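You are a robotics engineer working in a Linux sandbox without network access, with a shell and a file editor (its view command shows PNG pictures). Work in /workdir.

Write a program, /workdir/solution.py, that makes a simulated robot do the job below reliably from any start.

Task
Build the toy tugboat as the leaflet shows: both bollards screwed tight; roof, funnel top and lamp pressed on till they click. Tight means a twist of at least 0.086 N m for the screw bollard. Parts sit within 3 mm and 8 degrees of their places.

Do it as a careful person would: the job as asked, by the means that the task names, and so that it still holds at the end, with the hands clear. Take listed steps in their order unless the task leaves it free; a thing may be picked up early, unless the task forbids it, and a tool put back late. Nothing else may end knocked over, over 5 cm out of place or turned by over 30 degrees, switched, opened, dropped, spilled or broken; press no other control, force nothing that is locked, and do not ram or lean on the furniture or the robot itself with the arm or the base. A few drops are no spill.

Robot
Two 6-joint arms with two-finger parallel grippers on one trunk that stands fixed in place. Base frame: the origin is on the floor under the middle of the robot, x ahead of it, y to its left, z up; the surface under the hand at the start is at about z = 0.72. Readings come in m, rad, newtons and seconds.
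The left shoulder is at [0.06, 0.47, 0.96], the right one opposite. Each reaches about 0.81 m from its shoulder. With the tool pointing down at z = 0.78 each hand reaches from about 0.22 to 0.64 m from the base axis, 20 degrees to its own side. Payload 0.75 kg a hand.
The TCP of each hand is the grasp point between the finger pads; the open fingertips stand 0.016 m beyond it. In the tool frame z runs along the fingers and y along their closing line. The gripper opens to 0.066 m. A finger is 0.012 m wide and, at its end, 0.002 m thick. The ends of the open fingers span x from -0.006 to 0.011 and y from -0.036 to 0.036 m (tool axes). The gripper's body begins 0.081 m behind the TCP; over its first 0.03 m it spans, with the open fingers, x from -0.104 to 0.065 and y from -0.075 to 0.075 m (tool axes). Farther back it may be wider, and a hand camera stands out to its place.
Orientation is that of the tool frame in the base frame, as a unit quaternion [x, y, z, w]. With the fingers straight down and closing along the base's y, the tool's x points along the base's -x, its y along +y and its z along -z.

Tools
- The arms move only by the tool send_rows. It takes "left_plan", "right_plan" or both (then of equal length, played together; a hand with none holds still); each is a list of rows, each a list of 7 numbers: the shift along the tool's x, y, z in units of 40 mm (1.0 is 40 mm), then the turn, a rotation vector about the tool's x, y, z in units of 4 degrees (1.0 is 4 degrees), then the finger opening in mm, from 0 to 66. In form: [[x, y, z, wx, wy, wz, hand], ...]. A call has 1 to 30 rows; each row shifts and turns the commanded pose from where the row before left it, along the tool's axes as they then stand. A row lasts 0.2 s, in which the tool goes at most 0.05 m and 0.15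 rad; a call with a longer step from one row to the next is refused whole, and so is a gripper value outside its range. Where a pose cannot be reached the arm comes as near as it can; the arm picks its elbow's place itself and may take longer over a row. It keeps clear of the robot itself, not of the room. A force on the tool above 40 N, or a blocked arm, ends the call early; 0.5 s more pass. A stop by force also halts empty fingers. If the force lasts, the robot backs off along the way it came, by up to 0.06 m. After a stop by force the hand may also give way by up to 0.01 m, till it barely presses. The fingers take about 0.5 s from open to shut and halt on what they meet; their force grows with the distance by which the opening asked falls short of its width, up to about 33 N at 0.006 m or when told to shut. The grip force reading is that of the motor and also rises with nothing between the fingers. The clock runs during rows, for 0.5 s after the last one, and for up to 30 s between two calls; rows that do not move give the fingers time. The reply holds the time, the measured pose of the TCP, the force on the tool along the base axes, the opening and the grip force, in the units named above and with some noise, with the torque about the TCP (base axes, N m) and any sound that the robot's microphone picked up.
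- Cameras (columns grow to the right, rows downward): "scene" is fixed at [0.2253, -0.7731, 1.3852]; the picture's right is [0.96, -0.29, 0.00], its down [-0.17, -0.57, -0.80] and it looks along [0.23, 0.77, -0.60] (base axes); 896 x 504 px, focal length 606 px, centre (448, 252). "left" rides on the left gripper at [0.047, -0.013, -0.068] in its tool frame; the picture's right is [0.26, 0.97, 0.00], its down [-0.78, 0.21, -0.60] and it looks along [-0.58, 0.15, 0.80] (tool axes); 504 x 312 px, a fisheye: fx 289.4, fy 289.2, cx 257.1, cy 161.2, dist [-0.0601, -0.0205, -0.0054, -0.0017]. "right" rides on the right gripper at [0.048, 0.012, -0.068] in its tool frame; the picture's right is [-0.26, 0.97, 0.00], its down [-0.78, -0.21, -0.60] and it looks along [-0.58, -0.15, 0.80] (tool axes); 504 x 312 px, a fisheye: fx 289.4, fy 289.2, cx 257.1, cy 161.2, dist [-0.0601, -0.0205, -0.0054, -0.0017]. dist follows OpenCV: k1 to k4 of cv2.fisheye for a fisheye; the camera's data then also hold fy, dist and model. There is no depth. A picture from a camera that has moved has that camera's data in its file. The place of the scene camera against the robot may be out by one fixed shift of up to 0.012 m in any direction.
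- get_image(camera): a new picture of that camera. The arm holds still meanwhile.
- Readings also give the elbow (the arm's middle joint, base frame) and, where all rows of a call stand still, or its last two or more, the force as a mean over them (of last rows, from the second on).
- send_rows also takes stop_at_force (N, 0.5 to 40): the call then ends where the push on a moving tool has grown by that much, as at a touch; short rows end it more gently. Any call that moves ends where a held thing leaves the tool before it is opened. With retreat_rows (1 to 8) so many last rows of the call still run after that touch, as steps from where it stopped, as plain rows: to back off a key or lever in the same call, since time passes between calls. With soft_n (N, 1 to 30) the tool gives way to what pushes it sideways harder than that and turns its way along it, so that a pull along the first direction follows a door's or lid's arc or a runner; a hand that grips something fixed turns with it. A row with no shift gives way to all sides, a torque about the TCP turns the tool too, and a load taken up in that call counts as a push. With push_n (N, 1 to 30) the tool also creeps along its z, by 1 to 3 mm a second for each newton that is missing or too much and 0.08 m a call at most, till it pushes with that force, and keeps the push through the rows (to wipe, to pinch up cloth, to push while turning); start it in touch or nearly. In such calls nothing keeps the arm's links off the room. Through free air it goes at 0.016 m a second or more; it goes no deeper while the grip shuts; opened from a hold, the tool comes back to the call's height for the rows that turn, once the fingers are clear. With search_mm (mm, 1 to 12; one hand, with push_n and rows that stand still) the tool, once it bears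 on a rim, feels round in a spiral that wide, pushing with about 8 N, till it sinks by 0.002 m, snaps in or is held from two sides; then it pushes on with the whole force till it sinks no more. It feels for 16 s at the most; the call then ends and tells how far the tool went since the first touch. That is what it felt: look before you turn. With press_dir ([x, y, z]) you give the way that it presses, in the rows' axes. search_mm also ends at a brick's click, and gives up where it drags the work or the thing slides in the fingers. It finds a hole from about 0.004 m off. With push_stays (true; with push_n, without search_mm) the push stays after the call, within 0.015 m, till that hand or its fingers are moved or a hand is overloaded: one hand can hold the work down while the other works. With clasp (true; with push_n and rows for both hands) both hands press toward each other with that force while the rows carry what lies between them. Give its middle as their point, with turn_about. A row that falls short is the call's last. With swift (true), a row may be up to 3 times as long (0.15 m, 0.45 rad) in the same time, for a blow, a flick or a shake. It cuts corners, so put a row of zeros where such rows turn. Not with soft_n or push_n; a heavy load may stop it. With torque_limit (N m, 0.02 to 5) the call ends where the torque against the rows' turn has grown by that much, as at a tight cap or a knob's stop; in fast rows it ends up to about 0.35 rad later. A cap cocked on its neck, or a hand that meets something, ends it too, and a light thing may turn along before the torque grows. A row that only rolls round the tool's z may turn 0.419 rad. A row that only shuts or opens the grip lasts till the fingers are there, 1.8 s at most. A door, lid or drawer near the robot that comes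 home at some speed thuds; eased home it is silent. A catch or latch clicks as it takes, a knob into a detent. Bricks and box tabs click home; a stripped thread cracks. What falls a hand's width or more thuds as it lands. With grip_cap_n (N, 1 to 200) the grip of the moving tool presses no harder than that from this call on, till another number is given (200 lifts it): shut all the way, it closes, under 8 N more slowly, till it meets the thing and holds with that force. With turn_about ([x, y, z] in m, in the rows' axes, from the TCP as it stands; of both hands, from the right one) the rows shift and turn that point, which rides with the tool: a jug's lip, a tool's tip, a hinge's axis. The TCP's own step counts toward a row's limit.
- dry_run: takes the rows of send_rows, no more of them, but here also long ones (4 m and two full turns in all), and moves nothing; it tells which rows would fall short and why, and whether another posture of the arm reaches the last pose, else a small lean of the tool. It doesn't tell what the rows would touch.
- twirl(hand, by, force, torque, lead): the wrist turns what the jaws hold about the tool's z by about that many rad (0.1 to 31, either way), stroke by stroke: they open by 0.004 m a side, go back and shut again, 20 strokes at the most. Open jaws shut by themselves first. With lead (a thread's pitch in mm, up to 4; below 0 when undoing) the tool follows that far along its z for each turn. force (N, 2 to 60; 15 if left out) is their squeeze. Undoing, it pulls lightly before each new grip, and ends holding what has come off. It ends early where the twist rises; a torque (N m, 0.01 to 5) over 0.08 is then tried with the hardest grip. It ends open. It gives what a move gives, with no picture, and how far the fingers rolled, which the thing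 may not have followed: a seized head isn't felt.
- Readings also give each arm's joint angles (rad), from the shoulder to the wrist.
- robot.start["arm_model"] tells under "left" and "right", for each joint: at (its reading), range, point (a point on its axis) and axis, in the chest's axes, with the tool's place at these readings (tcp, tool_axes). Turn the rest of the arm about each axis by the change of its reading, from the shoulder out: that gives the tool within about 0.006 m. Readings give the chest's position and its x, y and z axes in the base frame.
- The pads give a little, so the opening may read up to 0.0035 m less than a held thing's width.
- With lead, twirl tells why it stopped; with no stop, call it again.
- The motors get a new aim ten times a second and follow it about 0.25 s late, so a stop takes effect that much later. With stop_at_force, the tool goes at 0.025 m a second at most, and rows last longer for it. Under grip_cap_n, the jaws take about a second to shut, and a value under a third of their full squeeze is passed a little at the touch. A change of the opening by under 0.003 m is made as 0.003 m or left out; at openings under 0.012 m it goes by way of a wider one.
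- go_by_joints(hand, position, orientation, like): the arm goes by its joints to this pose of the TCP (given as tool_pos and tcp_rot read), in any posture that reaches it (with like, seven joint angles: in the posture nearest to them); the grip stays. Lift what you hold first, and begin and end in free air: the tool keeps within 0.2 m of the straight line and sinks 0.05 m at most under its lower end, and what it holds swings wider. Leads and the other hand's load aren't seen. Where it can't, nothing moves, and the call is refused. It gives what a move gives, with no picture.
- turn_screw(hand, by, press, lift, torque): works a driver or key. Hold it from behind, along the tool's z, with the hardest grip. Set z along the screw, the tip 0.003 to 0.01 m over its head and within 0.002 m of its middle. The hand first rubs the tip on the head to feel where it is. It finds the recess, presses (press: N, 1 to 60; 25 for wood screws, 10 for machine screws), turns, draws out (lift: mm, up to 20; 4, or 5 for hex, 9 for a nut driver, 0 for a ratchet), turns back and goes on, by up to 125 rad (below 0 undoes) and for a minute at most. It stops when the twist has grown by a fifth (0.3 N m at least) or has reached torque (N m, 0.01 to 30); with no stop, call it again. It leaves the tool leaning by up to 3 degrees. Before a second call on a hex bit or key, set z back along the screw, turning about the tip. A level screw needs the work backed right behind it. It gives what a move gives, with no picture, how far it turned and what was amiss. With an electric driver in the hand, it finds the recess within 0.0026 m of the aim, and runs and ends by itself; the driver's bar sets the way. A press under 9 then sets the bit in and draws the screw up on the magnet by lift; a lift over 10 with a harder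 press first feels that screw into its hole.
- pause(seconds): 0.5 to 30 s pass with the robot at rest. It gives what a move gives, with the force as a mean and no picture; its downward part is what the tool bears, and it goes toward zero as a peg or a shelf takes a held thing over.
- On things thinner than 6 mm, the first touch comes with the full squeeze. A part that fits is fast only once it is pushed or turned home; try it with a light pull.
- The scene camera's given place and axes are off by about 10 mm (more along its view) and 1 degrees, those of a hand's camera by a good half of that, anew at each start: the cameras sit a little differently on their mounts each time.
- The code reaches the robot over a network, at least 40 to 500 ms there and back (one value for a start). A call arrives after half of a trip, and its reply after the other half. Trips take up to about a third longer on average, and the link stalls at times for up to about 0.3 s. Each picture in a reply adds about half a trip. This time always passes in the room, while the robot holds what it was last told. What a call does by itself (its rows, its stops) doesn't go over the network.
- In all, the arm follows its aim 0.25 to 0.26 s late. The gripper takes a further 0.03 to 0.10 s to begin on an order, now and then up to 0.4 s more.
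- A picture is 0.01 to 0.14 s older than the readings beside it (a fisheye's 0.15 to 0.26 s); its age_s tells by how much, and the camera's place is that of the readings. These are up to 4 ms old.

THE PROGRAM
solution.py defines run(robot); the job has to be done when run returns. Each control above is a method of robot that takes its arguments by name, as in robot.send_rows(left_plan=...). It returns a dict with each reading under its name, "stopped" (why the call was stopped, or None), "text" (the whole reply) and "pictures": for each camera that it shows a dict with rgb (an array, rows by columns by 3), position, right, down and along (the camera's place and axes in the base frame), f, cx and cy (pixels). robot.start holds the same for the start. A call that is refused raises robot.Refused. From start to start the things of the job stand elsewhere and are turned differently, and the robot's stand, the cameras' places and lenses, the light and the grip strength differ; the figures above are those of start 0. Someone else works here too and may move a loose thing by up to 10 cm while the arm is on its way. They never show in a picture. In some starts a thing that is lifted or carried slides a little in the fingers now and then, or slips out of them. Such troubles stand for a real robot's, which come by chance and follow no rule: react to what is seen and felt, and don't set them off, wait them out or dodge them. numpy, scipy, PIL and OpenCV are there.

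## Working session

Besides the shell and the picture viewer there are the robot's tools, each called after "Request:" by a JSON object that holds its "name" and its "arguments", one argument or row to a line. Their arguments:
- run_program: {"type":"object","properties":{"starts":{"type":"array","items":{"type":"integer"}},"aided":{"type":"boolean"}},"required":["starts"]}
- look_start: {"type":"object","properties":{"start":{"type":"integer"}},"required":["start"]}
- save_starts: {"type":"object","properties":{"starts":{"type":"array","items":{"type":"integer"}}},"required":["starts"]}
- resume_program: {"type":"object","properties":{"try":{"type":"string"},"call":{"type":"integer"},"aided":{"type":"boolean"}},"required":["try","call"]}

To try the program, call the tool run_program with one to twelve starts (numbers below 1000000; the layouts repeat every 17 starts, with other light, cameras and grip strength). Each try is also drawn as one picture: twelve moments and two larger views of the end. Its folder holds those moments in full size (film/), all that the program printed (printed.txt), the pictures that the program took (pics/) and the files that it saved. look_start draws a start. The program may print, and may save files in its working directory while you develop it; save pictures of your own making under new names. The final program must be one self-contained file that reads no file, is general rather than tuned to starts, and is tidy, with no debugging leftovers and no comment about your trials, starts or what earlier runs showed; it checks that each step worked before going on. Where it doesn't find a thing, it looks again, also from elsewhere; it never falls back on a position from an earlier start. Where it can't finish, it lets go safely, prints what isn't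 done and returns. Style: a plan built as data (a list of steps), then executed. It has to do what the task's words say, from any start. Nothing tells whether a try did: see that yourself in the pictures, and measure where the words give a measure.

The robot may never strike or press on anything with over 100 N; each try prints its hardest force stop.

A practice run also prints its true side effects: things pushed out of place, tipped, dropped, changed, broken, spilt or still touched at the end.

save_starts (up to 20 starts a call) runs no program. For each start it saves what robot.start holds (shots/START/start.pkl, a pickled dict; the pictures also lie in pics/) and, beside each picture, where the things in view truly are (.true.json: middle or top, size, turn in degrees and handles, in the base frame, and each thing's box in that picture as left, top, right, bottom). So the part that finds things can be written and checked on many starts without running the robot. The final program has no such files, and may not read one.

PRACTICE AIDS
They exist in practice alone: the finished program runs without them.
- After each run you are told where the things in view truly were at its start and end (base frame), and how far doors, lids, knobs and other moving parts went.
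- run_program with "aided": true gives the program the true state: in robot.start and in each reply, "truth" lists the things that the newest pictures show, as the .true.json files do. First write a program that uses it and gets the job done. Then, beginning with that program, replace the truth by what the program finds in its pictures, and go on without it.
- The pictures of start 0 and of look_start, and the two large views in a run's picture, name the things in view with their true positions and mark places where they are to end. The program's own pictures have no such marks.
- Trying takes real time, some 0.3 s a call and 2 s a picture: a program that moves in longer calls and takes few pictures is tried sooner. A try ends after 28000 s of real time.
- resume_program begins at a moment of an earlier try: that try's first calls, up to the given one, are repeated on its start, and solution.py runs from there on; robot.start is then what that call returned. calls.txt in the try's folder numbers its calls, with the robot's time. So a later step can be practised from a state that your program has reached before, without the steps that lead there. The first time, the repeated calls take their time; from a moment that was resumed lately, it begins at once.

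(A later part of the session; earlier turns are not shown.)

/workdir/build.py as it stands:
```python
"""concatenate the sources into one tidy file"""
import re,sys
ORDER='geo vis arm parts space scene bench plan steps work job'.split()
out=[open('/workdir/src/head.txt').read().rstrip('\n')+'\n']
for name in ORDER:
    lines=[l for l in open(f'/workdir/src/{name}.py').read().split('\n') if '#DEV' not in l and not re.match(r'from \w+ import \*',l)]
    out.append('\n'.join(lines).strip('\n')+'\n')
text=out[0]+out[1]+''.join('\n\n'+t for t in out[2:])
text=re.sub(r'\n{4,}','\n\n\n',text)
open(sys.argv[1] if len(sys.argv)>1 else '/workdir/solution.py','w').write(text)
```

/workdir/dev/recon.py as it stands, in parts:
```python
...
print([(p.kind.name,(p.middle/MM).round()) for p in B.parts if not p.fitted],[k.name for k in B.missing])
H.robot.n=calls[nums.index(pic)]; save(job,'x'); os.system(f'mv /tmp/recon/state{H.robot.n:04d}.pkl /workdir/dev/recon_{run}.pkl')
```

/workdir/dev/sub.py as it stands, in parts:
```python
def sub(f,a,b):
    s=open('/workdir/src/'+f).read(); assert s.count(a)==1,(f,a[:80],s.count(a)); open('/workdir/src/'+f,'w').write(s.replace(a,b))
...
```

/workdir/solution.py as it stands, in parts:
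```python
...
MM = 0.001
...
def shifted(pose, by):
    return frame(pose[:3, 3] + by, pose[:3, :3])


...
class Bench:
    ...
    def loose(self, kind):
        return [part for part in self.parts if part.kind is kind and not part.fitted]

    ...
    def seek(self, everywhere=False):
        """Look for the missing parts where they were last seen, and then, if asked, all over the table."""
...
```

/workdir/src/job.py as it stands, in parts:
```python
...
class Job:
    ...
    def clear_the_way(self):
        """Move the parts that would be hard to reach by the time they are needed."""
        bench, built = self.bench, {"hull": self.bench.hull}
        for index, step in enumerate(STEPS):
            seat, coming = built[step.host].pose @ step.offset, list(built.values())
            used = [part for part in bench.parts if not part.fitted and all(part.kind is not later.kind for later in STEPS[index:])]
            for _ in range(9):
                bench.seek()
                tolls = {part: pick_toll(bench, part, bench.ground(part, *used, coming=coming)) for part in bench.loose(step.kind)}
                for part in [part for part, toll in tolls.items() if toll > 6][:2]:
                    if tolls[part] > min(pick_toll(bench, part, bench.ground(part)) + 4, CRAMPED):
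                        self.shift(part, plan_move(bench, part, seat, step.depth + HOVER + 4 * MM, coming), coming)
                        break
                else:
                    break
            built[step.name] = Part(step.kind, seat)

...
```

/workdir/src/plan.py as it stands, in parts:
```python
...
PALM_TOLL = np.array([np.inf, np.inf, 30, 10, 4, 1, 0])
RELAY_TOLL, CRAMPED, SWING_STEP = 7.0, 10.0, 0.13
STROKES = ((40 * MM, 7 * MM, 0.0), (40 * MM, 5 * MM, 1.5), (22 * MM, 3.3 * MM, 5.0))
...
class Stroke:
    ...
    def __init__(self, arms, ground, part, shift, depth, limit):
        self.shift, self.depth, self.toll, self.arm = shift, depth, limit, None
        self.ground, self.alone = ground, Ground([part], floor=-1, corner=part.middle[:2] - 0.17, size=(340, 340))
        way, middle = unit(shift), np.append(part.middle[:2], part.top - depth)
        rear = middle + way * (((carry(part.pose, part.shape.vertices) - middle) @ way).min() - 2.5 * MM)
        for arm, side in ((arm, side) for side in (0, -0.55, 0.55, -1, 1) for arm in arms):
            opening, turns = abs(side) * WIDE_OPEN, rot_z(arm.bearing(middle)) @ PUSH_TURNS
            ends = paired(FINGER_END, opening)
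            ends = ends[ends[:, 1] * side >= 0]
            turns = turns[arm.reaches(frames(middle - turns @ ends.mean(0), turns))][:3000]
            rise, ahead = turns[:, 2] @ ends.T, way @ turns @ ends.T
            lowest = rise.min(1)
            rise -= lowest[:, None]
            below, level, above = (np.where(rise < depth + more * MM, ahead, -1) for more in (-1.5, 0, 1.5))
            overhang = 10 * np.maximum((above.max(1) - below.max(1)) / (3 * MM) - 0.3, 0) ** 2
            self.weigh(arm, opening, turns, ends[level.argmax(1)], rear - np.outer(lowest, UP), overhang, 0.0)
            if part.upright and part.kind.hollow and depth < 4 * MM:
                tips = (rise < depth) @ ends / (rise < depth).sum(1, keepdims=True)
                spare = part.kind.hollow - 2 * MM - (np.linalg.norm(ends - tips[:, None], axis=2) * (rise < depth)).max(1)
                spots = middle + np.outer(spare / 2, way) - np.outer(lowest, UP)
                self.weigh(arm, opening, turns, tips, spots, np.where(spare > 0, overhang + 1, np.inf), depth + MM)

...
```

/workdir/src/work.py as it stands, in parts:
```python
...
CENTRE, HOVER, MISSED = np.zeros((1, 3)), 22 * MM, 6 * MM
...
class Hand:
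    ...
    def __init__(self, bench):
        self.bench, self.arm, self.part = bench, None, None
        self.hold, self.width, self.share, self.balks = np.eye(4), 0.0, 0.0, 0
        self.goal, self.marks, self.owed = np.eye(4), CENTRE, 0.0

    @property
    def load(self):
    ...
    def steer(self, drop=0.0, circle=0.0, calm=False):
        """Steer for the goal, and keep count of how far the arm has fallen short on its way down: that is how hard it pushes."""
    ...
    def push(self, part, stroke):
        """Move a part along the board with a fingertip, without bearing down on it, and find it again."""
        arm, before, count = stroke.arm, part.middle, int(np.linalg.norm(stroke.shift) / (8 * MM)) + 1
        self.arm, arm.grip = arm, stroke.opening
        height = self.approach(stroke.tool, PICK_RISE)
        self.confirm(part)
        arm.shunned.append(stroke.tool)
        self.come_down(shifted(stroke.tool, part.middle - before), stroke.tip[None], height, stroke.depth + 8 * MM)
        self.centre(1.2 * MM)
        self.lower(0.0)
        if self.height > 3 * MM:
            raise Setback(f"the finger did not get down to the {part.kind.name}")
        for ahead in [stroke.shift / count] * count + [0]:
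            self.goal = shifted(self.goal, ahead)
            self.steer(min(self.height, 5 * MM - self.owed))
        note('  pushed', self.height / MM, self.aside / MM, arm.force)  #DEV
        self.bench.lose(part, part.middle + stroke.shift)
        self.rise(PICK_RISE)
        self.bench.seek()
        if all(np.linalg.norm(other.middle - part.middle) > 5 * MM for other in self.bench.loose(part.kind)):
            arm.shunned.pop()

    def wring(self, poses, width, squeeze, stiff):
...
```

View /workdir/v/a.png

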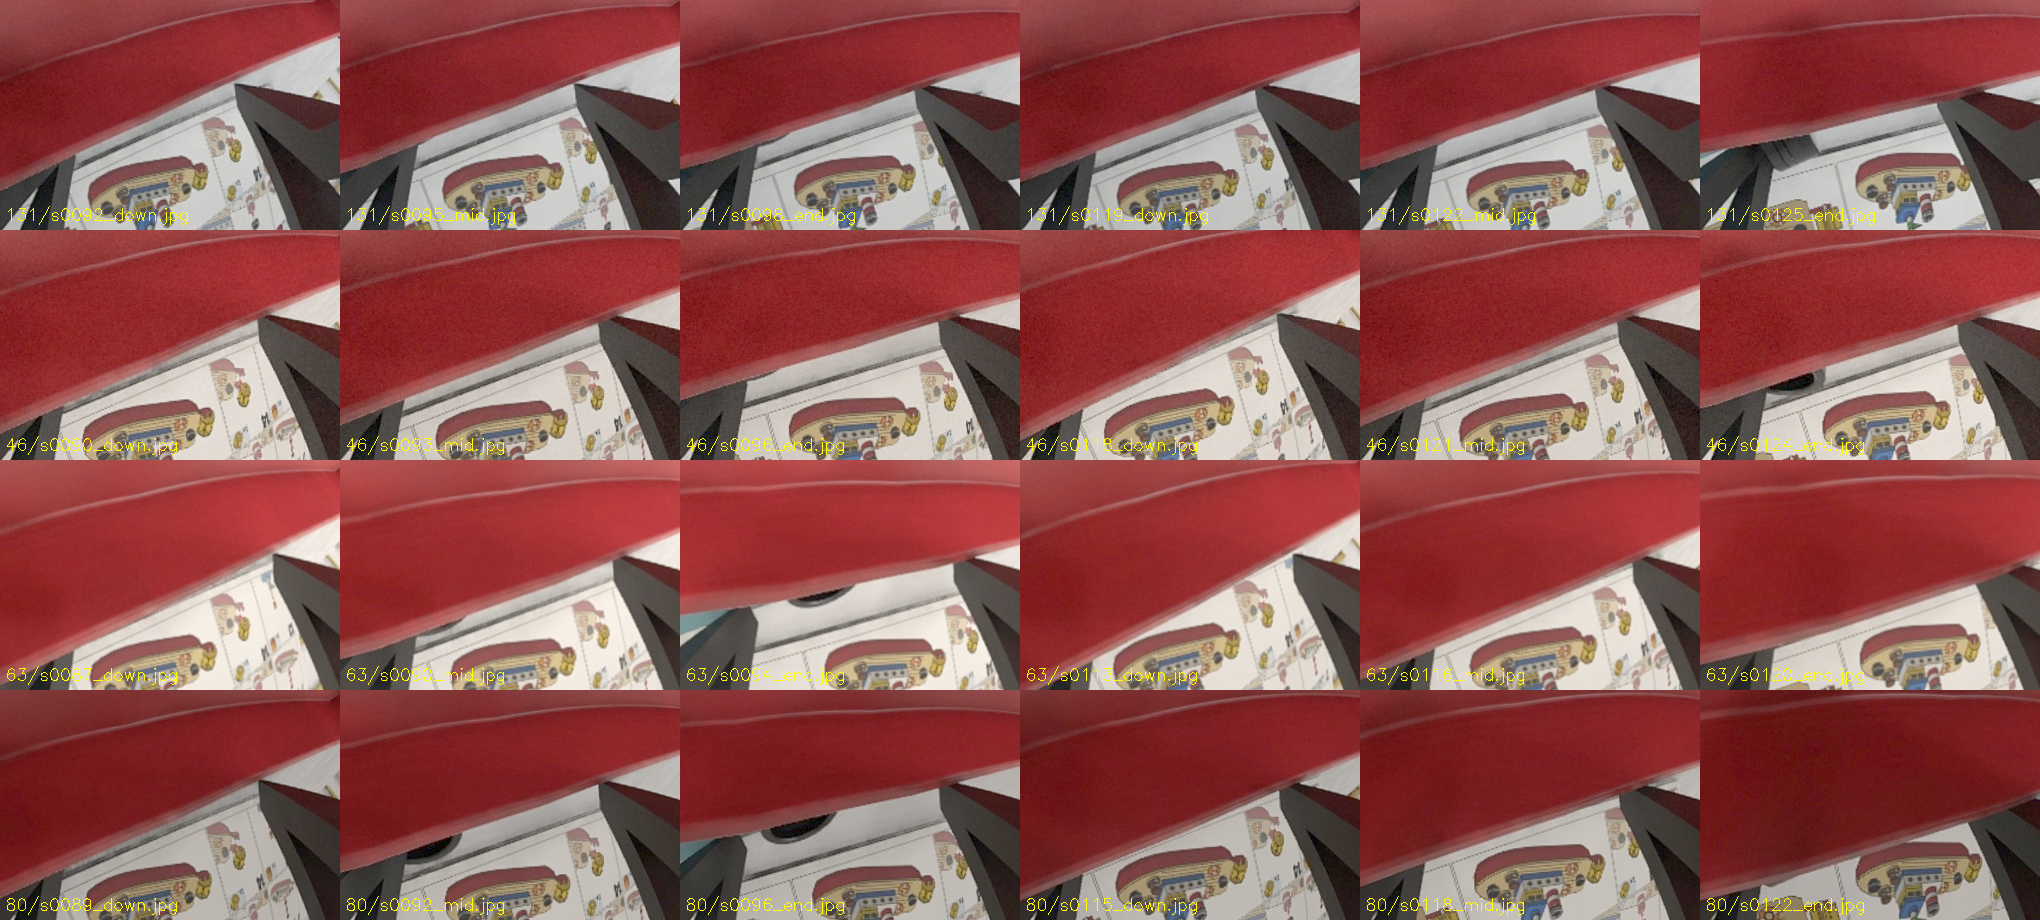

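```bash
cd /workdir; awk '$1>=161' runs/053_start80/log.txt | grep -v steer | cut -c1-170 | head -20; cat dev/sub.py; python3 - <<'E'
import sys; sys.path[:0]=['/workdir/dev']
from sub import sub
sub('work.py','''        """Move a part along the board with a fingertip, without bearing down on it, and find it again."""
        arm, before, count = stroke.arm, part.middle, int(np.linalg.norm(stroke.shift) / (8 * MM)) + 1
''','''        """Move a part along the board with a fingertip, without bearing down on it, and find it again.

        One that only rocked under a shallow stroke is followed further the next time, and down as it tilts."""
        shift, sink = (1.45 * stroke.shift, 2 * MM) if self.rocked and stroke.depth < SHALLOW else (stroke.shift, 0.0)
        arm, before, count = stroke.arm, part.middle, int(np.linalg.norm(shift) / (8 * MM)) + 1
''')
sub('work.py','''        for ahead in [stroke.shift / count] * count + [0]:
            self.goal = shifted(self.goal, ahead)
            self.steer(min(self.height, 5 * MM - self.owed))
''','''        for leg, ahead in enumerate([shift / count] * count + [0]):
            self.goal = shifted(self.goal, ahead)
            self.steer(min(self.height + sink * np.clip(leg - 1, 0, 2), 5 * MM - self.owed))
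''')
sub('work.py','''        if all(np.linalg.norm(other.middle - part.middle) > 5 * MM for other in self.bench.loose(part.kind)):
            arm.shunned.pop()
''','''        self.rocked = any(np.linalg.norm(other.middle - part.middle) < 5 * MM for other in self.bench.loose(part.kind))
        if not self.rocked:
            arm.shunned.pop()
''')
sub('work.py','''        self.goal, self.marks, self.owed = np.eye(4), CENTRE, 0.0

''','''        self.goal, self.marks, self.owed, self.rocked = np.eye(4), CENTRE, 0.0, False

''')
sub('plan.py','RELAY_TOLL, CRAMPED, SWING_STEP = 7.0, 10.0, 0.13','RELAY_TOLL, CRAMPED, SWING_STEP, SHALLOW = 7.0, 10.0, 0.13, 4 * MM')
sub('plan.py','part.kind.hollow and depth < 4 * MM:','part.kind.hollow and depth < SHALLOW:')
sub('job.py','for _ in range(9):\n                bench.seek()','for _ in range(18):\n                bench.seek()')
E
grep -n "SHALLOW\|rocked" src/*.py | cut -c1-170; python3 build.py; python3 /tmp/names.py; diff final_051.py solution.py; cp solution.py final_054.py; cp -r src src_bak_054
```

```text
 161   seek [646.7 -131.5 743.0] [funnel top] o0161 o0161 o0161
 161   found funnel top 1.34 [672.3 -122.0 736.3] 180.00
 161 funnel top right tilt 50.00 toll 17.56 relay
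 164   look 0.88 trim [-0.7 -1.1 0.1 0.2 -0.0 -0.2] part 1.23/160 [-0.9 0.2 0.0 0.0 0.0 -0.0] None/boat/[1.0 -0.3 -1.5] o0164
 168   gripped 30.80 31.50 2.20 0.47
 169     in hand 3 0.62 [-2.2 -0.2 -0.0 -0.0 -0.1 0.0]
 169   look 0.28 trim [-0.9 -1.3 0.0 0.2 0.1 -0.2] host None/boat/[1.1 -0.1 -1.5] o0169
 170   rose 37.89 of 40.00 [3736.4 10182.3 10918.5 578.5 348.4 -869.1]
 170   low route 30 [58.7 76.2 94.7 102.8 98.7 94.3 82.1 73.5 73.5 70.9 69.0 67.8 63.7 47.2 45.7]
 174     in hand 1 0.56 [0.5 -0.1 0.2 0.0 -0.6 0.1]
 174     in hand 7 0.64 [1.3 -0.0 1.3 -0.0 2.4 0.2]
 174     slid? 0.08 2.46
 174   look 0.84 trim [0.3 -0.2 -0.2 0.0 -0.1 0.0] host None/boat/[1.1 -0.1 -1.5] o0174
 176     in hand 1 0.60 [0.1 -0.0 0.3 0.0 0.1 -0.0]
 176     in hand 7 0.66 [0.8 0.0 0.9 -0.0 2.9 0.2]
 176     slid? 0.06 2.28
 176   look 0.80 trim [0.5 -0.1 -0.4 0.0 -0.1 0.1] host None/boat/[1.1 -0.1 -1.5] o0176
 182   opened 43.70 43.80 [-0.3 -0.3 -0.6]
 183   rose 36.74 of 35.00 [1609.2 8644.6 12978.6 322.0 783.3 519.6]
 184   look 0.91 trim [0.8 0.1 -0.4 0.0 -0.0 0.0] part 0.90/153 [0.3 0.2 -0.3 -0.6 1.0 0.0] None/boat/[1.1 -0.1 -1.5] o0184
def sub(f,a,b):
    s=open('/workdir/src/'+f).read(); assert s.count(a)==1,(f,a[:80],s.count(a)); open('/workdir/src/'+f,'w').write(s.replace(a,b))
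def between(f,a,b,new):
    """replace from the start of a up to the start of b"""
    s=open('/workdir/src/'+f).read(); assert s.count(a)==1,(f,a,s.count(a)); i=s.index(a); j=s.index(b,i+1) if b else len(s); open('/workdir/src/'+f,'w').write(s[:i]+new+s[j:])
src/plan.py:6:RELAY_TOLL, CRAMPED, SWING_STEP, SHALLOW = 7.0, 10.0, 0.13, 4 * MM
src/plan.py:222:            if part.upright and part.kind.hollow and depth < SHALLOW:
src/work.py:35:        self.goal, self.marks, self.owed, self.rocked = np.eye(4), CENTRE, 0.0, False
src/work.py:422:        One that only rocked under a shallow stroke is followed further the next time, and down as it tilts."""
src/work.py:423:        shift, sink = (1.45 * stroke.shift, 2 * MM) if self.rocked and stroke.depth < SHALLOW else (stroke.shift, 0.0)
src/work.py:441:        self.rocked = any(np.linalg.norm(other.middle - part.middle) < 5 * MM for other in self.bench.loose(part.kind))
src/work.py:442:        if not self.rocked:
undefined []
unused ['_']
attrs ['Refused', 'T', '__dict__', 'accumulate', 'append', 'argmax', 'argmin', 'as_matrix', 'as_quat', 'as_rotvec', 'astype', 'body', 'copy', 'default_rng', 'discard', 'extend', 'fromkeys', 'get', 'get_image', 'items', 'join', 'mean', 'norm', 'pop', 'prod', 'random', 'ravel', 'remove', 'repeat', 'reshape', 'setdefault', 'solve', 'tolist', 'transpose', 'uniform', 'update', 'values']
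1802c1802
< RELAY_TOLL, CRAMPED, SWING_STEP = 7.0, 10.0, 0.13
---
> RELAY_TOLL, CRAMPED, SWING_STEP, SHALLOW = 7.0, 10.0, 0.13, 4 * MM
2018c2018
<             if part.upright and part.kind.hollow and depth < 4 * MM:
---
>             if part.upright and part.kind.hollow and depth < SHALLOW:
2148c2148
<         self.goal, self.marks, self.owed = np.eye(4), CENTRE, 0.0
---
>         self.goal, self.marks, self.owed, self.rocked = np.eye(4), CENTRE, 0.0, False
2517,2518c2517,2521
<         """Move a part along the board with a fingertip, without bearing down on it, and find it again."""
<         arm, before, count = stroke.arm, part.middle, int(np.linalg.norm(stroke.shift) / (8 * MM)) + 1
---
>         """Move a part along the board with a fingertip, without bearing down on it, and find it again.
> 
>         One that only rocked under a shallow stroke is followed further the next time, and down as it tilts."""
>         shift, sink = (1.45 * stroke.shift, 2 * MM) if self.rocked and stroke.depth < SHALLOW else (stroke.shift, 0.0)
>         arm, before, count = stroke.arm, part.middle, int(np.linalg.norm(shift) / (8 * MM)) + 1
2528c2531
<         for ahead in [stroke.shift / count] * count + [0]:
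---
>         for leg, ahead in enumerate([shift / count] * count + [0]):
2530c2533
<             self.steer(min(self.height, 5 * MM - self.owed))
---
>             self.steer(min(self.height + sink * np.clip(leg - 1, 0, 2), 5 * MM - self.owed))
2534c2537,2538
<         if all(np.linalg.norm(other.middle - part.middle) > 5 * MM for other in self.bench.loose(part.kind)):
---
>         self.rocked = any(np.linalg.norm(other.middle - part.middle) < 5 * MM for other in self.bench.loose(part.kind))
>         if not self.rocked:
2649c2653
<             for _ in range(9):
---
>             for _ in range(18):
```

Request:
{"name": "run_program", "arguments": {
  "starts": [165,182,140,141,142,143,144,145,146,147,148,149]
}}

```text
start 165: the program ran to its end; ended at 2601 s after 1350 calls; force stops 0; side effects: none; picture: runs/054_start165/film.png
truly, at the start (base frame, m): ballast weight middle [0.583, 0.328, 0.738], turned 35.0 degrees; ballast weight middle [0.597, 0.194, 0.738], turned 165.0 degrees; toy tug deck middle [0.405, -0.015, 0.737], turned -89.0 degrees; toy tug cabin middle [0.66, -0.298, 0.771], turned 9.0 degrees; wheelhouse middle [0.377, -0.192, 0.746], turned 6.0 degrees; red funnel ring middle [0.437, -0.22, 0.735], turned -82.0 degrees; white funnel ring middle [0.455, -0.329, 0.735], turned -89.0 degrees; red funnel ring middle [0.455, -0.267, 0.735], turned -95.0 degrees; toy mast middle [0.375, -0.242, 0.761], turned -83.0 degrees; pennant middle [0.378, -0.288, 0.737], turned 0.0 degrees; life ring middle [0.393, 0.318, 0.733], turned -174.0 degrees; toy barrel middle [0.55, 0.18, 0.742], turned 100.0 degrees; life ring middle [0.35, 0.262, 0.733], turned -70.0 degrees; toy barrel middle [0.474, 0.167, 0.742], turned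 50.0 degrees; paddle wheel middle [0.41, 0.174, 0.751], turned -176.0 degrees; screw bollard middle [0.512, 0.3, 0.738], turned -44.0 degrees
truly, at the end (base frame, m): toy tug deck middle [0.561, -0.027, 0.781], turned -89.0 degrees; toy tug cabin middle [0.56, -0.028, 0.821], turned -89.0 degrees; wheelhouse middle [0.56, -0.054, 0.832], turned -89.0 degrees; red funnel ring middle [0.559, -0.002, 0.849], turned -142.0 degrees; white funnel ring middle [0.559, -0.002, 0.835], turned -120.0 degrees; red funnel ring middle [0.559, -0.002, 0.821], turned -141.0 degrees; toy mast middle [0.56, -0.054, 0.89], turned -143.0 degrees; pennant middle [0.56, -0.043, 0.892], turned -88.0 degrees; life ring middle [0.594, 0.049, 0.783], turned 92.0 degrees; toy barrel middle [0.534, -0.099, 0.792], turned 144.0 degrees; life ring middle [0.524, 0.047, 0.783], turned -6.0 degrees; toy barrel middle [0.592, -0.098, 0.792], turned -1.0 degrees; paddle wheel middle [0.558, 0.138, 0.764], turned 91.0 degrees; screw bollard middle [0.564, -0.132, 0.788], turned -118.0 degrees; screw bollard middle [0.559, 0.082, 0.788], turned 59.0 degrees; wheelhouse roof middle [0.56, -0.054, 0.858], turned 91.0 degrees
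starboard life ring: the life ring is not where it was
cabin: the cabin is not where it was
funnel top: the fingers did not get down beside the funnel top
The tugboat is built.

start 182: the program ran to its end; ended at 2143 s after 1198 calls; force stops 0; side effects: none; picture: runs/054_start182/film.png
truly, at the start (base frame, m): ballast weight middle [0.583, 0.328, 0.738], turned 35.0 degrees; ballast weight middle [0.597, 0.194, 0.738], turned 165.0 degrees; toy tug deck middle [0.405, -0.015, 0.737], turned -89.0 degrees; toy tug cabin middle [0.66, -0.298, 0.771], turned 9.0 degrees; wheelhouse middle [0.377, -0.192, 0.746], turned 6.0 degrees; red funnel ring middle [0.437, -0.22, 0.735], turned -82.0 degrees; white funnel ring middle [0.455, -0.329, 0.735], turned -89.0 degrees; red funnel ring middle [0.455, -0.267, 0.735], turned -95.0 degrees; toy mast middle [0.375, -0.242, 0.761], turned -83.0 degrees; pennant middle [0.378, -0.288, 0.737], turned 0.0 degrees; life ring middle [0.393, 0.318, 0.733], turned -174.0 degrees; toy barrel middle [0.55, 0.18, 0.742], turned 100.0 degrees; life ring middle [0.35, 0.262, 0.733], turned -70.0 degrees; toy barrel middle [0.474, 0.167, 0.742], turned 50.0 degrees; paddle wheel middle [0.41, 0.174, 0.751], turned -176.0 degrees; screw bollard middle [0.512, 0.3, 0.738], turned -44.0 degrees
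truly, at the end (base frame, m): toy tug deck middle [0.562, -0.028, 0.781], turned -90.0 degrees; toy tug cabin middle [0.562, -0.029, 0.821], turned -90.0 degrees; wheelhouse middle [0.563, -0.055, 0.832], turned -90.0 degrees; red funnel ring middle [0.562, -0.003, 0.849], turned -149.0 degrees; white funnel ring middle [0.562, -0.003, 0.835], turned -136.0 degrees; red funnel ring middle [0.562, -0.003, 0.821], turned -139.0 degrees; toy mast middle [0.563, -0.055, 0.89], turned -145.0 degrees; pennant middle [0.562, -0.043, 0.892], turned -88.0 degrees; life ring middle [0.527, 0.047, 0.783], turned 72.0 degrees; toy barrel middle [0.534, -0.1, 0.792], turned 135.0 degrees; life ring middle [0.597, 0.047, 0.783], turned -149.0 degrees; paddle wheel middle [0.562, 0.137, 0.764], turned 90.0 degrees; screw bollard middle [0.562, -0.133, 0.788], turned -128.0 degrees; screw bollard middle [0.562, 0.081, 0.788], turned 68.0 degrees; wheelhouse roof middle [0.563, -0.055, 0.858], turned -89.0 degrees; funnel top middle [0.562, -0.003, 0.865], turned 133.0 degrees
The tugboat is built.

start 140: the program ran to its end; ended at 2014 s after 1146 calls; force stops 0; side effects: none; picture: runs/054_start140/film.png
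truly, at the start (base frame, m): ballast weight middle [0.59, 0.372, 0.738], turned 28.0 degrees; ballast weight middle [0.353, 0.279, 0.738], turned -167.0 degrees; toy tug deck middle [0.405, 0.035, 0.737], turned -89.0 degrees; toy tug cabin middle [0.625, -0.23, 0.771], turned -88.0 degrees; wheelhouse middle [0.547, -0.192, 0.746], turned -1.0 degrees; red funnel ring middle [0.455, -0.155, 0.735], turned -86.0 degrees; white funnel ring middle [0.458, -0.265, 0.735], turned 72.0 degrees; red funnel ring middle [0.404, -0.279, 0.735], turned -176.0 degrees; toy mast middle [0.375, -0.192, 0.761], turned -83.0 degrees; pennant middle [0.348, -0.243, 0.737], turned -55.0 degrees; life ring middle [0.38, 0.345, 0.733], turned -91.0 degrees; toy barrel middle [0.378, 0.234, 0.742], turned 37.0 degrees; life ring middle [0.436, 0.28, 0.733], turned 70.0 degrees; toy barrel middle [0.556, 0.32, 0.742], turned -20.0 degrees; paddle wheel middle [0.62, 0.292, 0.751], turned -18.0 degrees; screw bollard middle [0.51, 0.363, 0.738], turned -120.0 degrees
truly, at the end (base frame, m): toy tug deck middle [0.558, 0.022, 0.781], turned -90.0 degrees; toy tug cabin middle [0.558, 0.021, 0.821], turned -90.0 degrees; wheelhouse middle [0.558, -0.006, 0.832], turned 90.0 degrees; red funnel ring middle [0.558, 0.047, 0.821], turned -1.0 degrees; white funnel ring middle [0.558, 0.047, 0.835], turned 26.0 degrees; red funnel ring middle [0.558, 0.047, 0.849], turned 131.0 degrees; toy mast middle [0.559, -0.007, 0.89], turned -152.0 degrees; pennant middle [0.559, 0.005, 0.892], turned -92.0 degrees; life ring middle [0.523, 0.097, 0.783], turned 12.0 degrees; toy barrel middle [0.53, -0.049, 0.792], turned -48.0 degrees; life ring middle [0.593, 0.098, 0.783], turned -3.0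 degrees; paddle wheel middle [0.559, 0.186, 0.764], turned -90.0 degrees; screw bollard middle [0.56, -0.083, 0.788], turned -91.0 degrees; screw bollard middle [0.559, 0.131, 0.788], turned 167.0 degrees; wheelhouse roof middle [0.558, -0.006, 0.858], turned -91.0 degrees; funnel top middle [0.558, 0.047, 0.865], turned -75.0 degrees
lamp: the lamp did not go in
The tugboat is built.

start 141: the program ran to its end; ended at 1868 s after 995 calls; force stops 0; side effects: none; picture: runs/054_start141/film.png
truly, at the start (base frame, m): ballast weight middle [0.552, -0.019, 0.738], turned 179.0 degrees; ballast weight middle [0.388, 0.139, 0.738], turned 5.0 degrees; toy tug deck middle [0.305, -0.115, 0.737], turned -89.0 degrees; toy tug cabin middle [0.538, -0.407, 0.771], turned 121.0 degrees; wheelhouse middle [0.435, -0.32, 0.746], turned -88.0 degrees; red funnel ring middle [0.548, -0.299, 0.735], turned -75.0 degrees; white funnel ring middle [0.355, -0.429, 0.735], turned -89.0 degrees; red funnel ring middle [0.391, -0.373, 0.735], turned -99.0 degrees; toy mast middle [0.275, -0.342, 0.761], turned -83.0 degrees; pennant middle [0.338, -0.339, 0.737], turned 134.0 degrees; life ring middle [0.405, 0.199, 0.733], turned -137.0 degrees; toy barrel middle [0.344, 0.109, 0.742], turned 0.0 degrees; life ring middle [0.28, 0.127, 0.733], turned -83.0 degrees; toy barrel middle [0.27, 0.068, 0.742], turned -95.0 degrees; paddle wheel middle [0.525, 0.165, 0.751], turned -89.0 degrees; screw bollard middle [0.501, 0.22, 0.738], turned 5.0 degrees
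truly, at the end (base frame, m): toy tug deck middle [0.461, -0.125, 0.781], turned -90.0 degrees; toy tug cabin middle [0.462, -0.125, 0.821], turned -90.0 degrees; wheelhouse middle [0.462, -0.152, 0.832], turned -90.0 degrees; red funnel ring middle [0.462, -0.099, 0.821], turned -83.0 degrees; white funnel ring middle [0.462, -0.099, 0.835], turned 15.0 degrees; red funnel ring middle [0.462, -0.099, 0.849], turned -31.0 degrees; toy mast middle [0.463, -0.152, 0.89], turned -73.0 degrees; pennant middle [0.463, -0.14, 0.892], turned -91.0 degrees; life ring middle [0.427, -0.049, 0.783], turned 133.0 degrees; toy barrel middle [0.432, -0.195, 0.792], turned 17.0 degrees; life ring middle [0.497, -0.049, 0.783], turned -129.0 degrees; toy barrel middle [0.491, -0.196, 0.792], turned -102.0 degrees; paddle wheel middle [0.463, 0.04, 0.764], turned -91.0 degrees; screw bollard middle [0.462, -0.017, 0.788], turned 25.0 degrees; screw bollard middle [0.46, -0.231, 0.788], turned -90.0 degrees; wheelhouse roof middle [0.462, -0.152, 0.857], turned -90.0 degrees
The tugboat is built.

start 142: the program ran to its end; ended at 2771 s after 1284 calls; force stops 0; side effects: none; picture: runs/054_start142/film.png
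truly, at the start (base frame, m): ballast weight middle [0.439, 0.4, 0.738], turned -72.0 degrees; ballast weight middle [0.494, 0.351, 0.738], turned 28.0 degrees; toy tug deck middle [0.355, 0.085, 0.737], turned -89.0 degrees; toy tug cabin middle [0.604, -0.178, 0.771], turned 75.0 degrees; wheelhouse middle [0.316, -0.208, 0.746], turned 53.0 degrees; red funnel ring middle [0.603, 0.049, 0.735], turned 18.0 degrees; white funnel ring middle [0.422, -0.245, 0.735], turned 5.0 degrees; red funnel ring middle [0.418, -0.161, 0.735], turned -124.0 degrees; toy mast middle [0.325, -0.142, 0.761], turned -83.0 degrees; pennant middle [0.31, -0.073, 0.737], turned -3.0 degrees; life ring middle [0.33, 0.395, 0.733], turned -91.0 degrees; toy barrel middle [0.38, 0.268, 0.742], turned -95.0 degrees; life ring middle [0.344, 0.335, 0.733], turned 62.0 degrees; toy barrel middle [0.297, 0.308, 0.742], turned -17.0 degrees; paddle wheel middle [0.55, 0.337, 0.751], turned 2.0 degrees; screw bollard middle [0.611, 0.42, 0.738], turned 32.0 degrees
truly, at the end (base frame, m): toy tug deck middle [0.508, 0.072, 0.781], turned -90.0 degrees; toy tug cabin middle [0.508, 0.072, 0.821], turned -90.0 degrees; wheelhouse middle [0.509, 0.044, 0.832], turned -90.0 degrees; red funnel ring middle [0.508, 0.098, 0.821], turned -27.0 degrees; white funnel ring middle [0.508, 0.098, 0.835], turned -45.0 degrees; red funnel ring middle [0.508, 0.098, 0.849], turned 150.0 degrees; toy mast middle [0.509, 0.044, 0.89], turned -48.0 degrees; pennant middle [0.509, 0.056, 0.892], turned -90.0 degrees; life ring middle [0.472, 0.148, 0.783], turned -118.0 degrees; toy barrel middle [0.537, 0.001, 0.792], turned -24.0 degrees; life ring middle [0.542, 0.148, 0.783], turned -23.0 degrees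; toy barrel middle [0.48, 0.001, 0.792], turned -60.0 degrees; paddle wheel middle [0.509, 0.237, 0.764], turned -90.0 degrees; screw bollard middle [0.509, -0.033, 0.788], turned 35.0 degrees; screw bollard middle [0.508, 0.181, 0.788], turned -141.0 degrees; wheelhouse roof middle [0.509, 0.044, 0.857], turned -90.0 degrees
deck: the left arm was stopped: stopped in row 4 (left hand): the held thing left the tool; the commanded pose is now the measured one
starboard barrel: the left arm was stopped: stopped in row 11 (left hand): the held thing left the tool; the commanded pose is now the measured one
funnel top: the funnel top did not go in
funnel top: the funnel top is not where it was
funnel top: the funnel top is not where it was
The tugboat is built.

start 143: the program ran to its end; ended at 1935 s after 1085 calls; force stops 0; side effects: none; picture: runs/054_start143/film.png
truly, at the start (base frame, m): ballast weight middle [0.466, 0.221, 0.738], turned 65.0 degrees; ballast weight middle [0.435, 0.125, 0.738], turned -84.0 degrees; toy tug deck middle [0.275, -0.079, 0.737], turned 101.0 degrees; toy tug cabin middle [0.525, -0.38, 0.771], turned -88.0 degrees; wheelhouse middle [0.457, -0.326, 0.746], turned -90.0 degrees; red funnel ring middle [0.352, -0.284, 0.735], turned -163.0 degrees; white funnel ring middle [0.373, -0.446, 0.735], turned -74.0 degrees; red funnel ring middle [0.322, -0.347, 0.735], turned -39.0 degrees; toy mast middle [0.275, -0.342, 0.761], turned -83.0 degrees; pennant middle [0.239, -0.386, 0.737], turned 65.0 degrees; life ring middle [0.28, 0.195, 0.733], turned -91.0 degrees; toy barrel middle [0.517, 0.078, 0.742], turned -145.0 degrees; life ring middle [0.401, 0.189, 0.733], turned -163.0 degrees; toy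 barrel middle [0.334, 0.096, 0.742], turned 125.0 degrees; paddle wheel middle [0.54, 0.158, 0.751], turned 172.0 degrees; screw bollard middle [0.341, 0.21, 0.738], turned -74.0 degrees
truly, at the end (base frame, m): toy tug deck middle [0.46, -0.125, 0.781], turned -90.0 degrees; toy tug cabin middle [0.461, -0.125, 0.821], turned -90.0 degrees; wheelhouse middle [0.461, -0.152, 0.832], turned -90.0 degrees; red funnel ring middle [0.46, -0.099, 0.821], turned 162.0 degrees; white funnel ring middle [0.46, -0.099, 0.835], turned -73.0 degrees; red funnel ring middle [0.461, -0.099, 0.849], turned -61.0 degrees; toy mast middle [0.462, -0.152, 0.89], turned -33.0 degrees; pennant middle [0.461, -0.14, 0.892], turned -89.0 degrees; life ring middle [0.425, -0.049, 0.783], turned -6.0 degrees; toy barrel middle [0.431, -0.196, 0.792], turned -135.0 degrees; life ring middle [0.495, -0.05, 0.783], turned -94.0 degrees; toy barrel middle [0.493, -0.193, 0.793], turned 102.0 degrees; paddle wheel middle [0.46, 0.039, 0.764], turned 90.0 degrees; screw bollard middle [0.46, -0.231, 0.788], turned -157.0 degrees; screw bollard middle [0.46, -0.017, 0.788], turned -71.0 degrees; wheelhouse roof middle [0.461, -0.152, 0.857], turned -90.0 degrees
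roof: the right arm was stopped: stopped in row 22 (right hand): the held thing left the tool; the commanded pose is now the measured one
The tugboat is built.

start 144: the program ran to its end; ended at 1700 s after 984 calls; force stops 0; side effects: none; picture: runs/054_start144/film.png
truly, at the start (base frame, m): ballast weight middle [0.36, 0.244, 0.738], turned 27.0 degrees; ballast weight middle [0.547, 0.149, 0.738], turned 167.0 degrees; toy tug deck middle [0.355, -0.065, 0.737], turned -89.0 degrees; toy tug cabin middle [0.569, -0.323, 0.771], turned -65.0 degrees; wheelhouse middle [0.485, -0.27, 0.746], turned -88.0 degrees; red funnel ring middle [0.405, -0.255, 0.735], turned -86.0 degrees; white funnel ring middle [0.405, -0.379, 0.735], turned -89.0 degrees; red funnel ring middle [0.602, -0.212, 0.735], turned 152.0 degrees; toy mast middle [0.325, -0.292, 0.761], turned -83.0 degrees; pennant middle [0.386, -0.332, 0.737], turned -179.0 degrees; life ring middle [0.282, 0.278, 0.733], turned -165.0 degrees; toy barrel middle [0.343, 0.198, 0.742], turned 61.0 degrees; life ring middle [0.297, 0.135, 0.733], turned -35.0 degrees; toy barrel middle [0.479, 0.142, 0.742], turned -20.0 degrees; paddle wheel middle [0.575, 0.215, 0.751], turned -89.0 degrees; screw bollard middle [0.288, 0.21, 0.738], turned 57.0 degrees
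truly, at the end (base frame, m): toy tug deck middle [0.511, -0.076, 0.781], turned -91.0 degrees; toy tug cabin middle [0.511, -0.075, 0.821], turned -91.0 degrees; wheelhouse middle [0.512, -0.101, 0.832], turned -91.0 degrees; red funnel ring middle [0.511, -0.049, 0.849], turned -157.0 degrees; white funnel ring middle [0.511, -0.049, 0.835], turned 45.0 degrees; red funnel ring middle [0.511, -0.049, 0.821], turned 139.0 degrees; toy mast middle [0.512, -0.101, 0.89], turned 32.0 degrees; pennant middle [0.512, -0.089, 0.892], turned -92.0 degrees; life ring middle [0.477, 0.0, 0.783], turned 60.0 degrees; toy barrel middle [0.539, -0.146, 0.792], turned -10.0 degrees; life ring middle [0.547, 0.0, 0.783], turned -80.0 degrees; toy barrel middle [0.481, -0.147, 0.792], turned -106.0 degrees; paddle wheel middle [0.511, 0.089, 0.764], turned -90.0 degrees; screw bollard middle [0.51, -0.181, 0.788], turned 90.0 degrees; screw bollard middle [0.511, 0.033, 0.788], turned 151.0 degrees; wheelhouse roof middle [0.512, -0.101, 0.858], turned -91.0 degrees
The tugboat is built.

start 145: the program ran to its end; ended at 1852 s after 952 calls; force stops 0; side effects: none; picture: runs/054_start145/film.png
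truly, at the start (base frame, m): ballast weight middle [0.485, 0.345, 0.738], turned -84.0 degrees; ballast weight middle [0.388, 0.292, 0.738], turned -60.0 degrees; toy tug deck middle [0.355, 0.035, 0.737], turned -89.0 degrees; toy tug cabin middle [0.575, -0.177, 0.771], turned 2.0 degrees; wheelhouse middle [0.485, -0.17, 0.746], turned -88.0 degrees; red funnel ring middle [0.369, -0.176, 0.735], turned -112.0 degrees; white funnel ring middle [0.556, -0.26, 0.735], turned -56.0 degrees; red funnel ring middle [0.615, -0.099, 0.735], turned -7.0 degrees; toy mast middle [0.325, -0.192, 0.761], turned -83.0 degrees; pennant middle [0.623, -0.274, 0.737], turned -155.0 degrees; life ring middle [0.589, 0.374, 0.733], turned -103.0 degrees; toy barrel middle [0.547, 0.226, 0.742], turned 28.0 degrees; life ring middle [0.33, 0.277, 0.733], turned -83.0 degrees; toy barrel middle [0.324, 0.197, 0.742], turned 66.0 degrees; paddle wheel middle [0.575, 0.315, 0.751], turned -89.0 degrees; screw bollard middle [0.363, 0.348, 0.738], turned -126.0 degrees
truly, at the end (base frame, m): toy tug deck middle [0.51, 0.023, 0.781], turned -90.0 degrees; toy tug cabin middle [0.509, 0.022, 0.821], turned -90.0 degrees; wheelhouse middle [0.509, -0.005, 0.832], turned -90.0 degrees; red funnel ring middle [0.509, 0.048, 0.849], turned 161.0 degrees; white funnel ring middle [0.509, 0.047, 0.835], turned -98.0 degrees; red funnel ring middle [0.509, 0.048, 0.821], turned -29.0 degrees; toy mast middle [0.509, -0.005, 0.89], turned -150.0 degrees; pennant middle [0.509, 0.007, 0.892], turned -92.0 degrees; life ring middle [0.544, 0.099, 0.783], turned -71.0 degrees; toy barrel middle [0.482, -0.049, 0.792], turned 51.0 degrees; life ring middle [0.474, 0.098, 0.783], turned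 -49.0 degrees; toy barrel middle [0.539, -0.049, 0.792], turned 8.0 degrees; paddle wheel middle [0.509, 0.189, 0.764], turned -90.0 degrees; screw bollard middle [0.509, -0.081, 0.788], turned 43.0 degrees; screw bollard middle [0.508, 0.133, 0.788], turned 164.0 degrees; wheelhouse roof middle [0.509, -0.005, 0.858], turned -90.0 degrees
The tugboat is built.

start 146: the program ran to its end; ended at 2162 s after 994 calls; force stops 0; side effects: none; picture: runs/054_start146/film.png
truly, at the start (base frame, m): ballast weight middle [0.529, 0.327, 0.738], turned -29.0 degrees; ballast weight middle [0.505, 0.247, 0.738], turned 137.0 degrees; toy tug deck middle [0.355, -0.015, 0.737], turned -89.0 degrees; toy tug cabin middle [0.594, -0.317, 0.771], turned -179.0 degrees; wheelhouse middle [0.498, -0.233, 0.746], turned 177.0 degrees; red funnel ring middle [0.358, -0.339, 0.735], turned -160.0 degrees; white funnel ring middle [0.302, -0.335, 0.735], turned -101.0 degrees; red funnel ring middle [0.35, -0.19, 0.735], turned -86.0 degrees; toy mast middle [0.325, -0.242, 0.761], turned -83.0 degrees; pennant middle [0.607, -0.215, 0.737], turned -107.0 degrees; life ring middle [0.318, 0.302, 0.733], turned 19.0 degrees; toy barrel middle [0.343, 0.185, 0.742], turned -160.0 degrees; life ring middle [0.314, 0.241, 0.733], turned 145.0 degrees; toy barrel middle [0.415, 0.152, 0.742], turned 10.0 degrees; paddle wheel middle [0.584, 0.201, 0.751], turned -162.0 degrees; screw bollard middle [0.42, 0.32, 0.738], turned -117.0 degrees
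truly, at the end (base frame, m): toy tug deck middle [0.509, -0.028, 0.781], turned -90.0 degrees; toy tug cabin middle [0.51, -0.028, 0.821], turned -90.0 degrees; wheelhouse middle [0.51, -0.054, 0.832], turned -90.0 degrees; red funnel ring middle [0.509, -0.002, 0.849], turned 138.0 degrees; white funnel ring middle [0.509, -0.002, 0.835], turned 153.0 degrees; red funnel ring middle [0.509, -0.002, 0.821], turned 20.0 degrees; toy mast middle [0.511, -0.054, 0.89], turned 12.0 degrees; pennant middle [0.511, -0.042, 0.892], turned -91.0 degrees; life ring middle [0.475, 0.049, 0.783], turned -115.0 degrees; toy barrel middle [0.538, -0.098, 0.792], turned 125.0 degrees; life ring middle [0.544, 0.048, 0.783], turned -124.0 degrees; toy barrel middle [0.48, -0.098, 0.792], turned 47.0 degrees; paddle wheel middle [0.51, 0.136, 0.764], turned 90.0 degrees; screw bollard middle [0.509, 0.081, 0.788], turned -73.0 degrees; screw bollard middle [0.51, -0.133, 0.788], turned -109.0 degrees; wheelhouse roof middle [0.51, -0.054, 0.857], turned -90.0 degrees
cabin: the right arm was stopped: stopped in row 6 (right hand): the held thing left the tool; the commanded pose is now the measured one
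The tugboat is built.

start 147: the program ran to its end; ended at 2569 s after 1179 calls; force stops 0; side effects: none; picture: runs/054_start147/film.png
truly, at the start (base frame, m): ballast weight middle [0.367, 0.206, 0.738], turned -95.0 degrees; ballast weight middle [0.578, 0.1, 0.738], turned 26.0 degrees; toy tug deck middle [0.355, -0.115, 0.737], turned -89.0 degrees; toy tug cabin middle [0.589, -0.344, 0.771], turned -143.0 degrees; wheelhouse middle [0.616, -0.15, 0.746], turned 96.0 degrees; red funnel ring middle [0.405, -0.305, 0.735], turned -86.0 degrees; white funnel ring middle [0.381, -0.377, 0.735], turned 148.0 degrees; red funnel ring middle [0.485, -0.323, 0.735], turned 24.0 degrees; toy mast middle [0.325, -0.342, 0.761], turned -83.0 degrees; pennant middle [0.455, -0.438, 0.737], turned -170.0 degrees; life ring middle [0.317, 0.19, 0.733], turned 34.0 degrees; toy barrel middle [0.448, 0.075, 0.742], turned -6.0 degrees; life ring middle [0.501, 0.128, 0.733], turned 56.0 degrees; toy barrel middle [0.358, 0.057, 0.742], turned -173.0 degrees; paddle wheel middle [0.575, 0.165, 0.751], turned -89.0 degrees; screw bollard middle [0.41, 0.195, 0.738], turned -93.0 degrees
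truly, at the end (base frame, m): toy tug deck middle [0.51, -0.126, 0.781], turned -91.0 degrees; toy tug cabin middle [0.51, -0.126, 0.821], turned -91.0 degrees; wheelhouse middle [0.51, -0.153, 0.832], turned -91.0 degrees; red funnel ring middle [0.511, -0.1, 0.849], turned 37.0 degrees; white funnel ring middle [0.511, -0.1, 0.835], turned -83.0 degrees; red funnel ring middle [0.51, -0.1, 0.821], turned 95.0 degrees; toy mast middle [0.51, -0.153, 0.89], turned -16.0 degrees; pennant middle [0.511, -0.141, 0.892], turned -93.0 degrees; life ring middle [0.476, -0.05, 0.783], turned 102.0 degrees; toy barrel middle [0.48, -0.196, 0.792], turned -61.0 degrees; life ring middle [0.546, -0.051, 0.783], turned -14.0 degrees; toy barrel middle [0.538, -0.197, 0.792], turned -146.0 degrees; paddle wheel middle [0.514, 0.038, 0.764], turned -91.0 degrees; screw bollard middle [0.507, -0.231, 0.788], turned -154.0 degrees; screw bollard middle [0.512, -0.018, 0.788], turned -59.0 degrees; wheelhouse roof middle [0.51, -0.153, 0.857], turned 89.0 degrees
funnel top: the right arm was stopped: stopped in row 7 (right hand): the held thing left the tool; the commanded pose is now the measured one
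The tugboat is built.

start 148: the program ran to its end; ended at 2475 s after 1173 calls; force stops 0; side effects: none; picture: runs/054_start148/film.png
truly, at the start (base frame, m): ballast weight middle [0.583, 0.328, 0.738], turned 35.0 degrees; ballast weight middle [0.597, 0.194, 0.738], turned 165.0 degrees; toy tug deck middle [0.405, -0.015, 0.737], turned -89.0 degrees; toy tug cabin middle [0.66, -0.298, 0.771], turned 9.0 degrees; wheelhouse middle [0.377, -0.192, 0.746], turned 6.0 degrees; red funnel ring middle [0.437, -0.22, 0.735], turned -82.0 degrees; white funnel ring middle [0.455, -0.329, 0.735], turned -89.0 degrees; red funnel ring middle [0.455, -0.267, 0.735], turned -95.0 degrees; toy mast middle [0.375, -0.242, 0.761], turned -83.0 degrees; pennant middle [0.378, -0.288, 0.737], turned 0.0 degrees; life ring middle [0.393, 0.318, 0.733], turned -174.0 degrees; toy barrel middle [0.55, 0.18, 0.742], turned 100.0 degrees; life ring middle [0.35, 0.262, 0.733], turned -70.0 degrees; toy barrel middle [0.474, 0.167, 0.742], turned 50.0 degrees; paddle wheel middle [0.41, 0.174, 0.751], turned -176.0 degrees; screw bollard middle [0.512, 0.3, 0.738], turned -44.0 degrees
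truly, at the end (base frame, m): toy tug deck middle [0.559, -0.029, 0.781], turned -89.0 degrees; toy tug cabin middle [0.559, -0.029, 0.821], turned -89.0 degrees; wheelhouse middle [0.56, -0.056, 0.832], turned -89.0 degrees; red funnel ring middle [0.558, -0.003, 0.849], turned -148.0 degrees; white funnel ring middle [0.558, -0.003, 0.835], turned -122.0 degrees; red funnel ring middle [0.558, -0.004, 0.821], turned -134.0 degrees; toy mast middle [0.56, -0.056, 0.89], turned -124.0 degrees; pennant middle [0.56, -0.044, 0.892], turned -90.0 degrees; life ring middle [0.593, 0.047, 0.783], turned 112.0 degrees; toy barrel middle [0.531, -0.1, 0.792], turned 149.0 degrees; life ring middle [0.523, 0.047, 0.783], turned -164.0 degrees; toy barrel middle [0.589, -0.099, 0.792], turned 3.0 degrees; paddle wheel middle [0.558, 0.136, 0.764], turned 91.0 degrees; screw bollard middle [0.561, -0.133, 0.788], turned -121.0 degrees; screw bollard middle [0.558, 0.081, 0.788], turned 70.0 degrees; wheelhouse roof middle [0.56, -0.056, 0.857], turned -89.0 degrees
The tugboat is built.

start 149: the program ran to its end; ended at 2175 s after 1055 calls; force stops 0; side effects: none; picture: runs/054_start149/film.png
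truly, at the start (base frame, m): ballast weight middle [0.489, 0.375, 0.738], turned -11.0 degrees; ballast weight middle [0.472, 0.231, 0.738], turned 66.0 degrees; toy tug deck middle [0.305, 0.035, 0.737], turned -89.0 degrees; toy tug cabin middle [0.552, -0.291, 0.771], turned 138.0 degrees; wheelhouse middle [0.418, -0.18, 0.746], turned -27.0 degrees; red funnel ring middle [0.233, -0.224, 0.735], turned 18.0 degrees; white funnel ring middle [0.313, -0.298, 0.735], turned 10.0 degrees; red funnel ring middle [0.565, 0.004, 0.735], turned 50.0 degrees; toy mast middle [0.275, -0.192, 0.761], turned -83.0 degrees; pennant middle [0.262, -0.288, 0.737], turned -119.0 degrees; life ring middle [0.369, 0.355, 0.733], turned -171.0 degrees; toy barrel middle [0.316, 0.22, 0.742], turned -58.0 degrees; life ring middle [0.261, 0.293, 0.733], turned 92.0 degrees; toy barrel middle [0.365, 0.231, 0.742], turned -18.0 degrees; paddle wheel middle [0.525, 0.315, 0.751], turned -89.0 degrees; screw bollard middle [0.421, 0.37, 0.738], turned 111.0 degrees
truly, at the end (base frame, m): toy tug deck middle [0.459, 0.021, 0.781], turned -90.0 degrees; toy tug cabin middle [0.459, 0.021, 0.821], turned -90.0 degrees; wheelhouse middle [0.459, -0.007, 0.832], turned 90.0 degrees; red funnel ring middle [0.459, 0.046, 0.821], turned -121.0 degrees; white funnel ring middle [0.459, 0.046, 0.835], turned -48.0 degrees; red funnel ring middle [0.459, 0.047, 0.849], turned 88.0 degrees; toy mast middle [0.459, -0.007, 0.89], turned 175.0 degrees; pennant middle [0.459, 0.005, 0.892], turned -90.0 degrees; life ring middle [0.495, 0.097, 0.783], turned 102.0 degrees; toy barrel middle [0.431, -0.05, 0.792], turned -166.0 degrees; life ring middle [0.425, 0.097, 0.783], turned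 88.0 degrees; toy barrel middle [0.488, -0.049, 0.792], turned 59.0 degrees; paddle wheel middle [0.46, 0.187, 0.764], turned -90.0 degrees; screw bollard middle [0.459, -0.084, 0.788], turned -20.0 degrees; screw bollard middle [0.459, 0.13, 0.788], turned -100.0 degrees; wheelhouse roof middle [0.459, -0.007, 0.858], turned -90.0 degrees
upper red funnel ring: the red funnel ring is not where it was
The tugboat is built.
```

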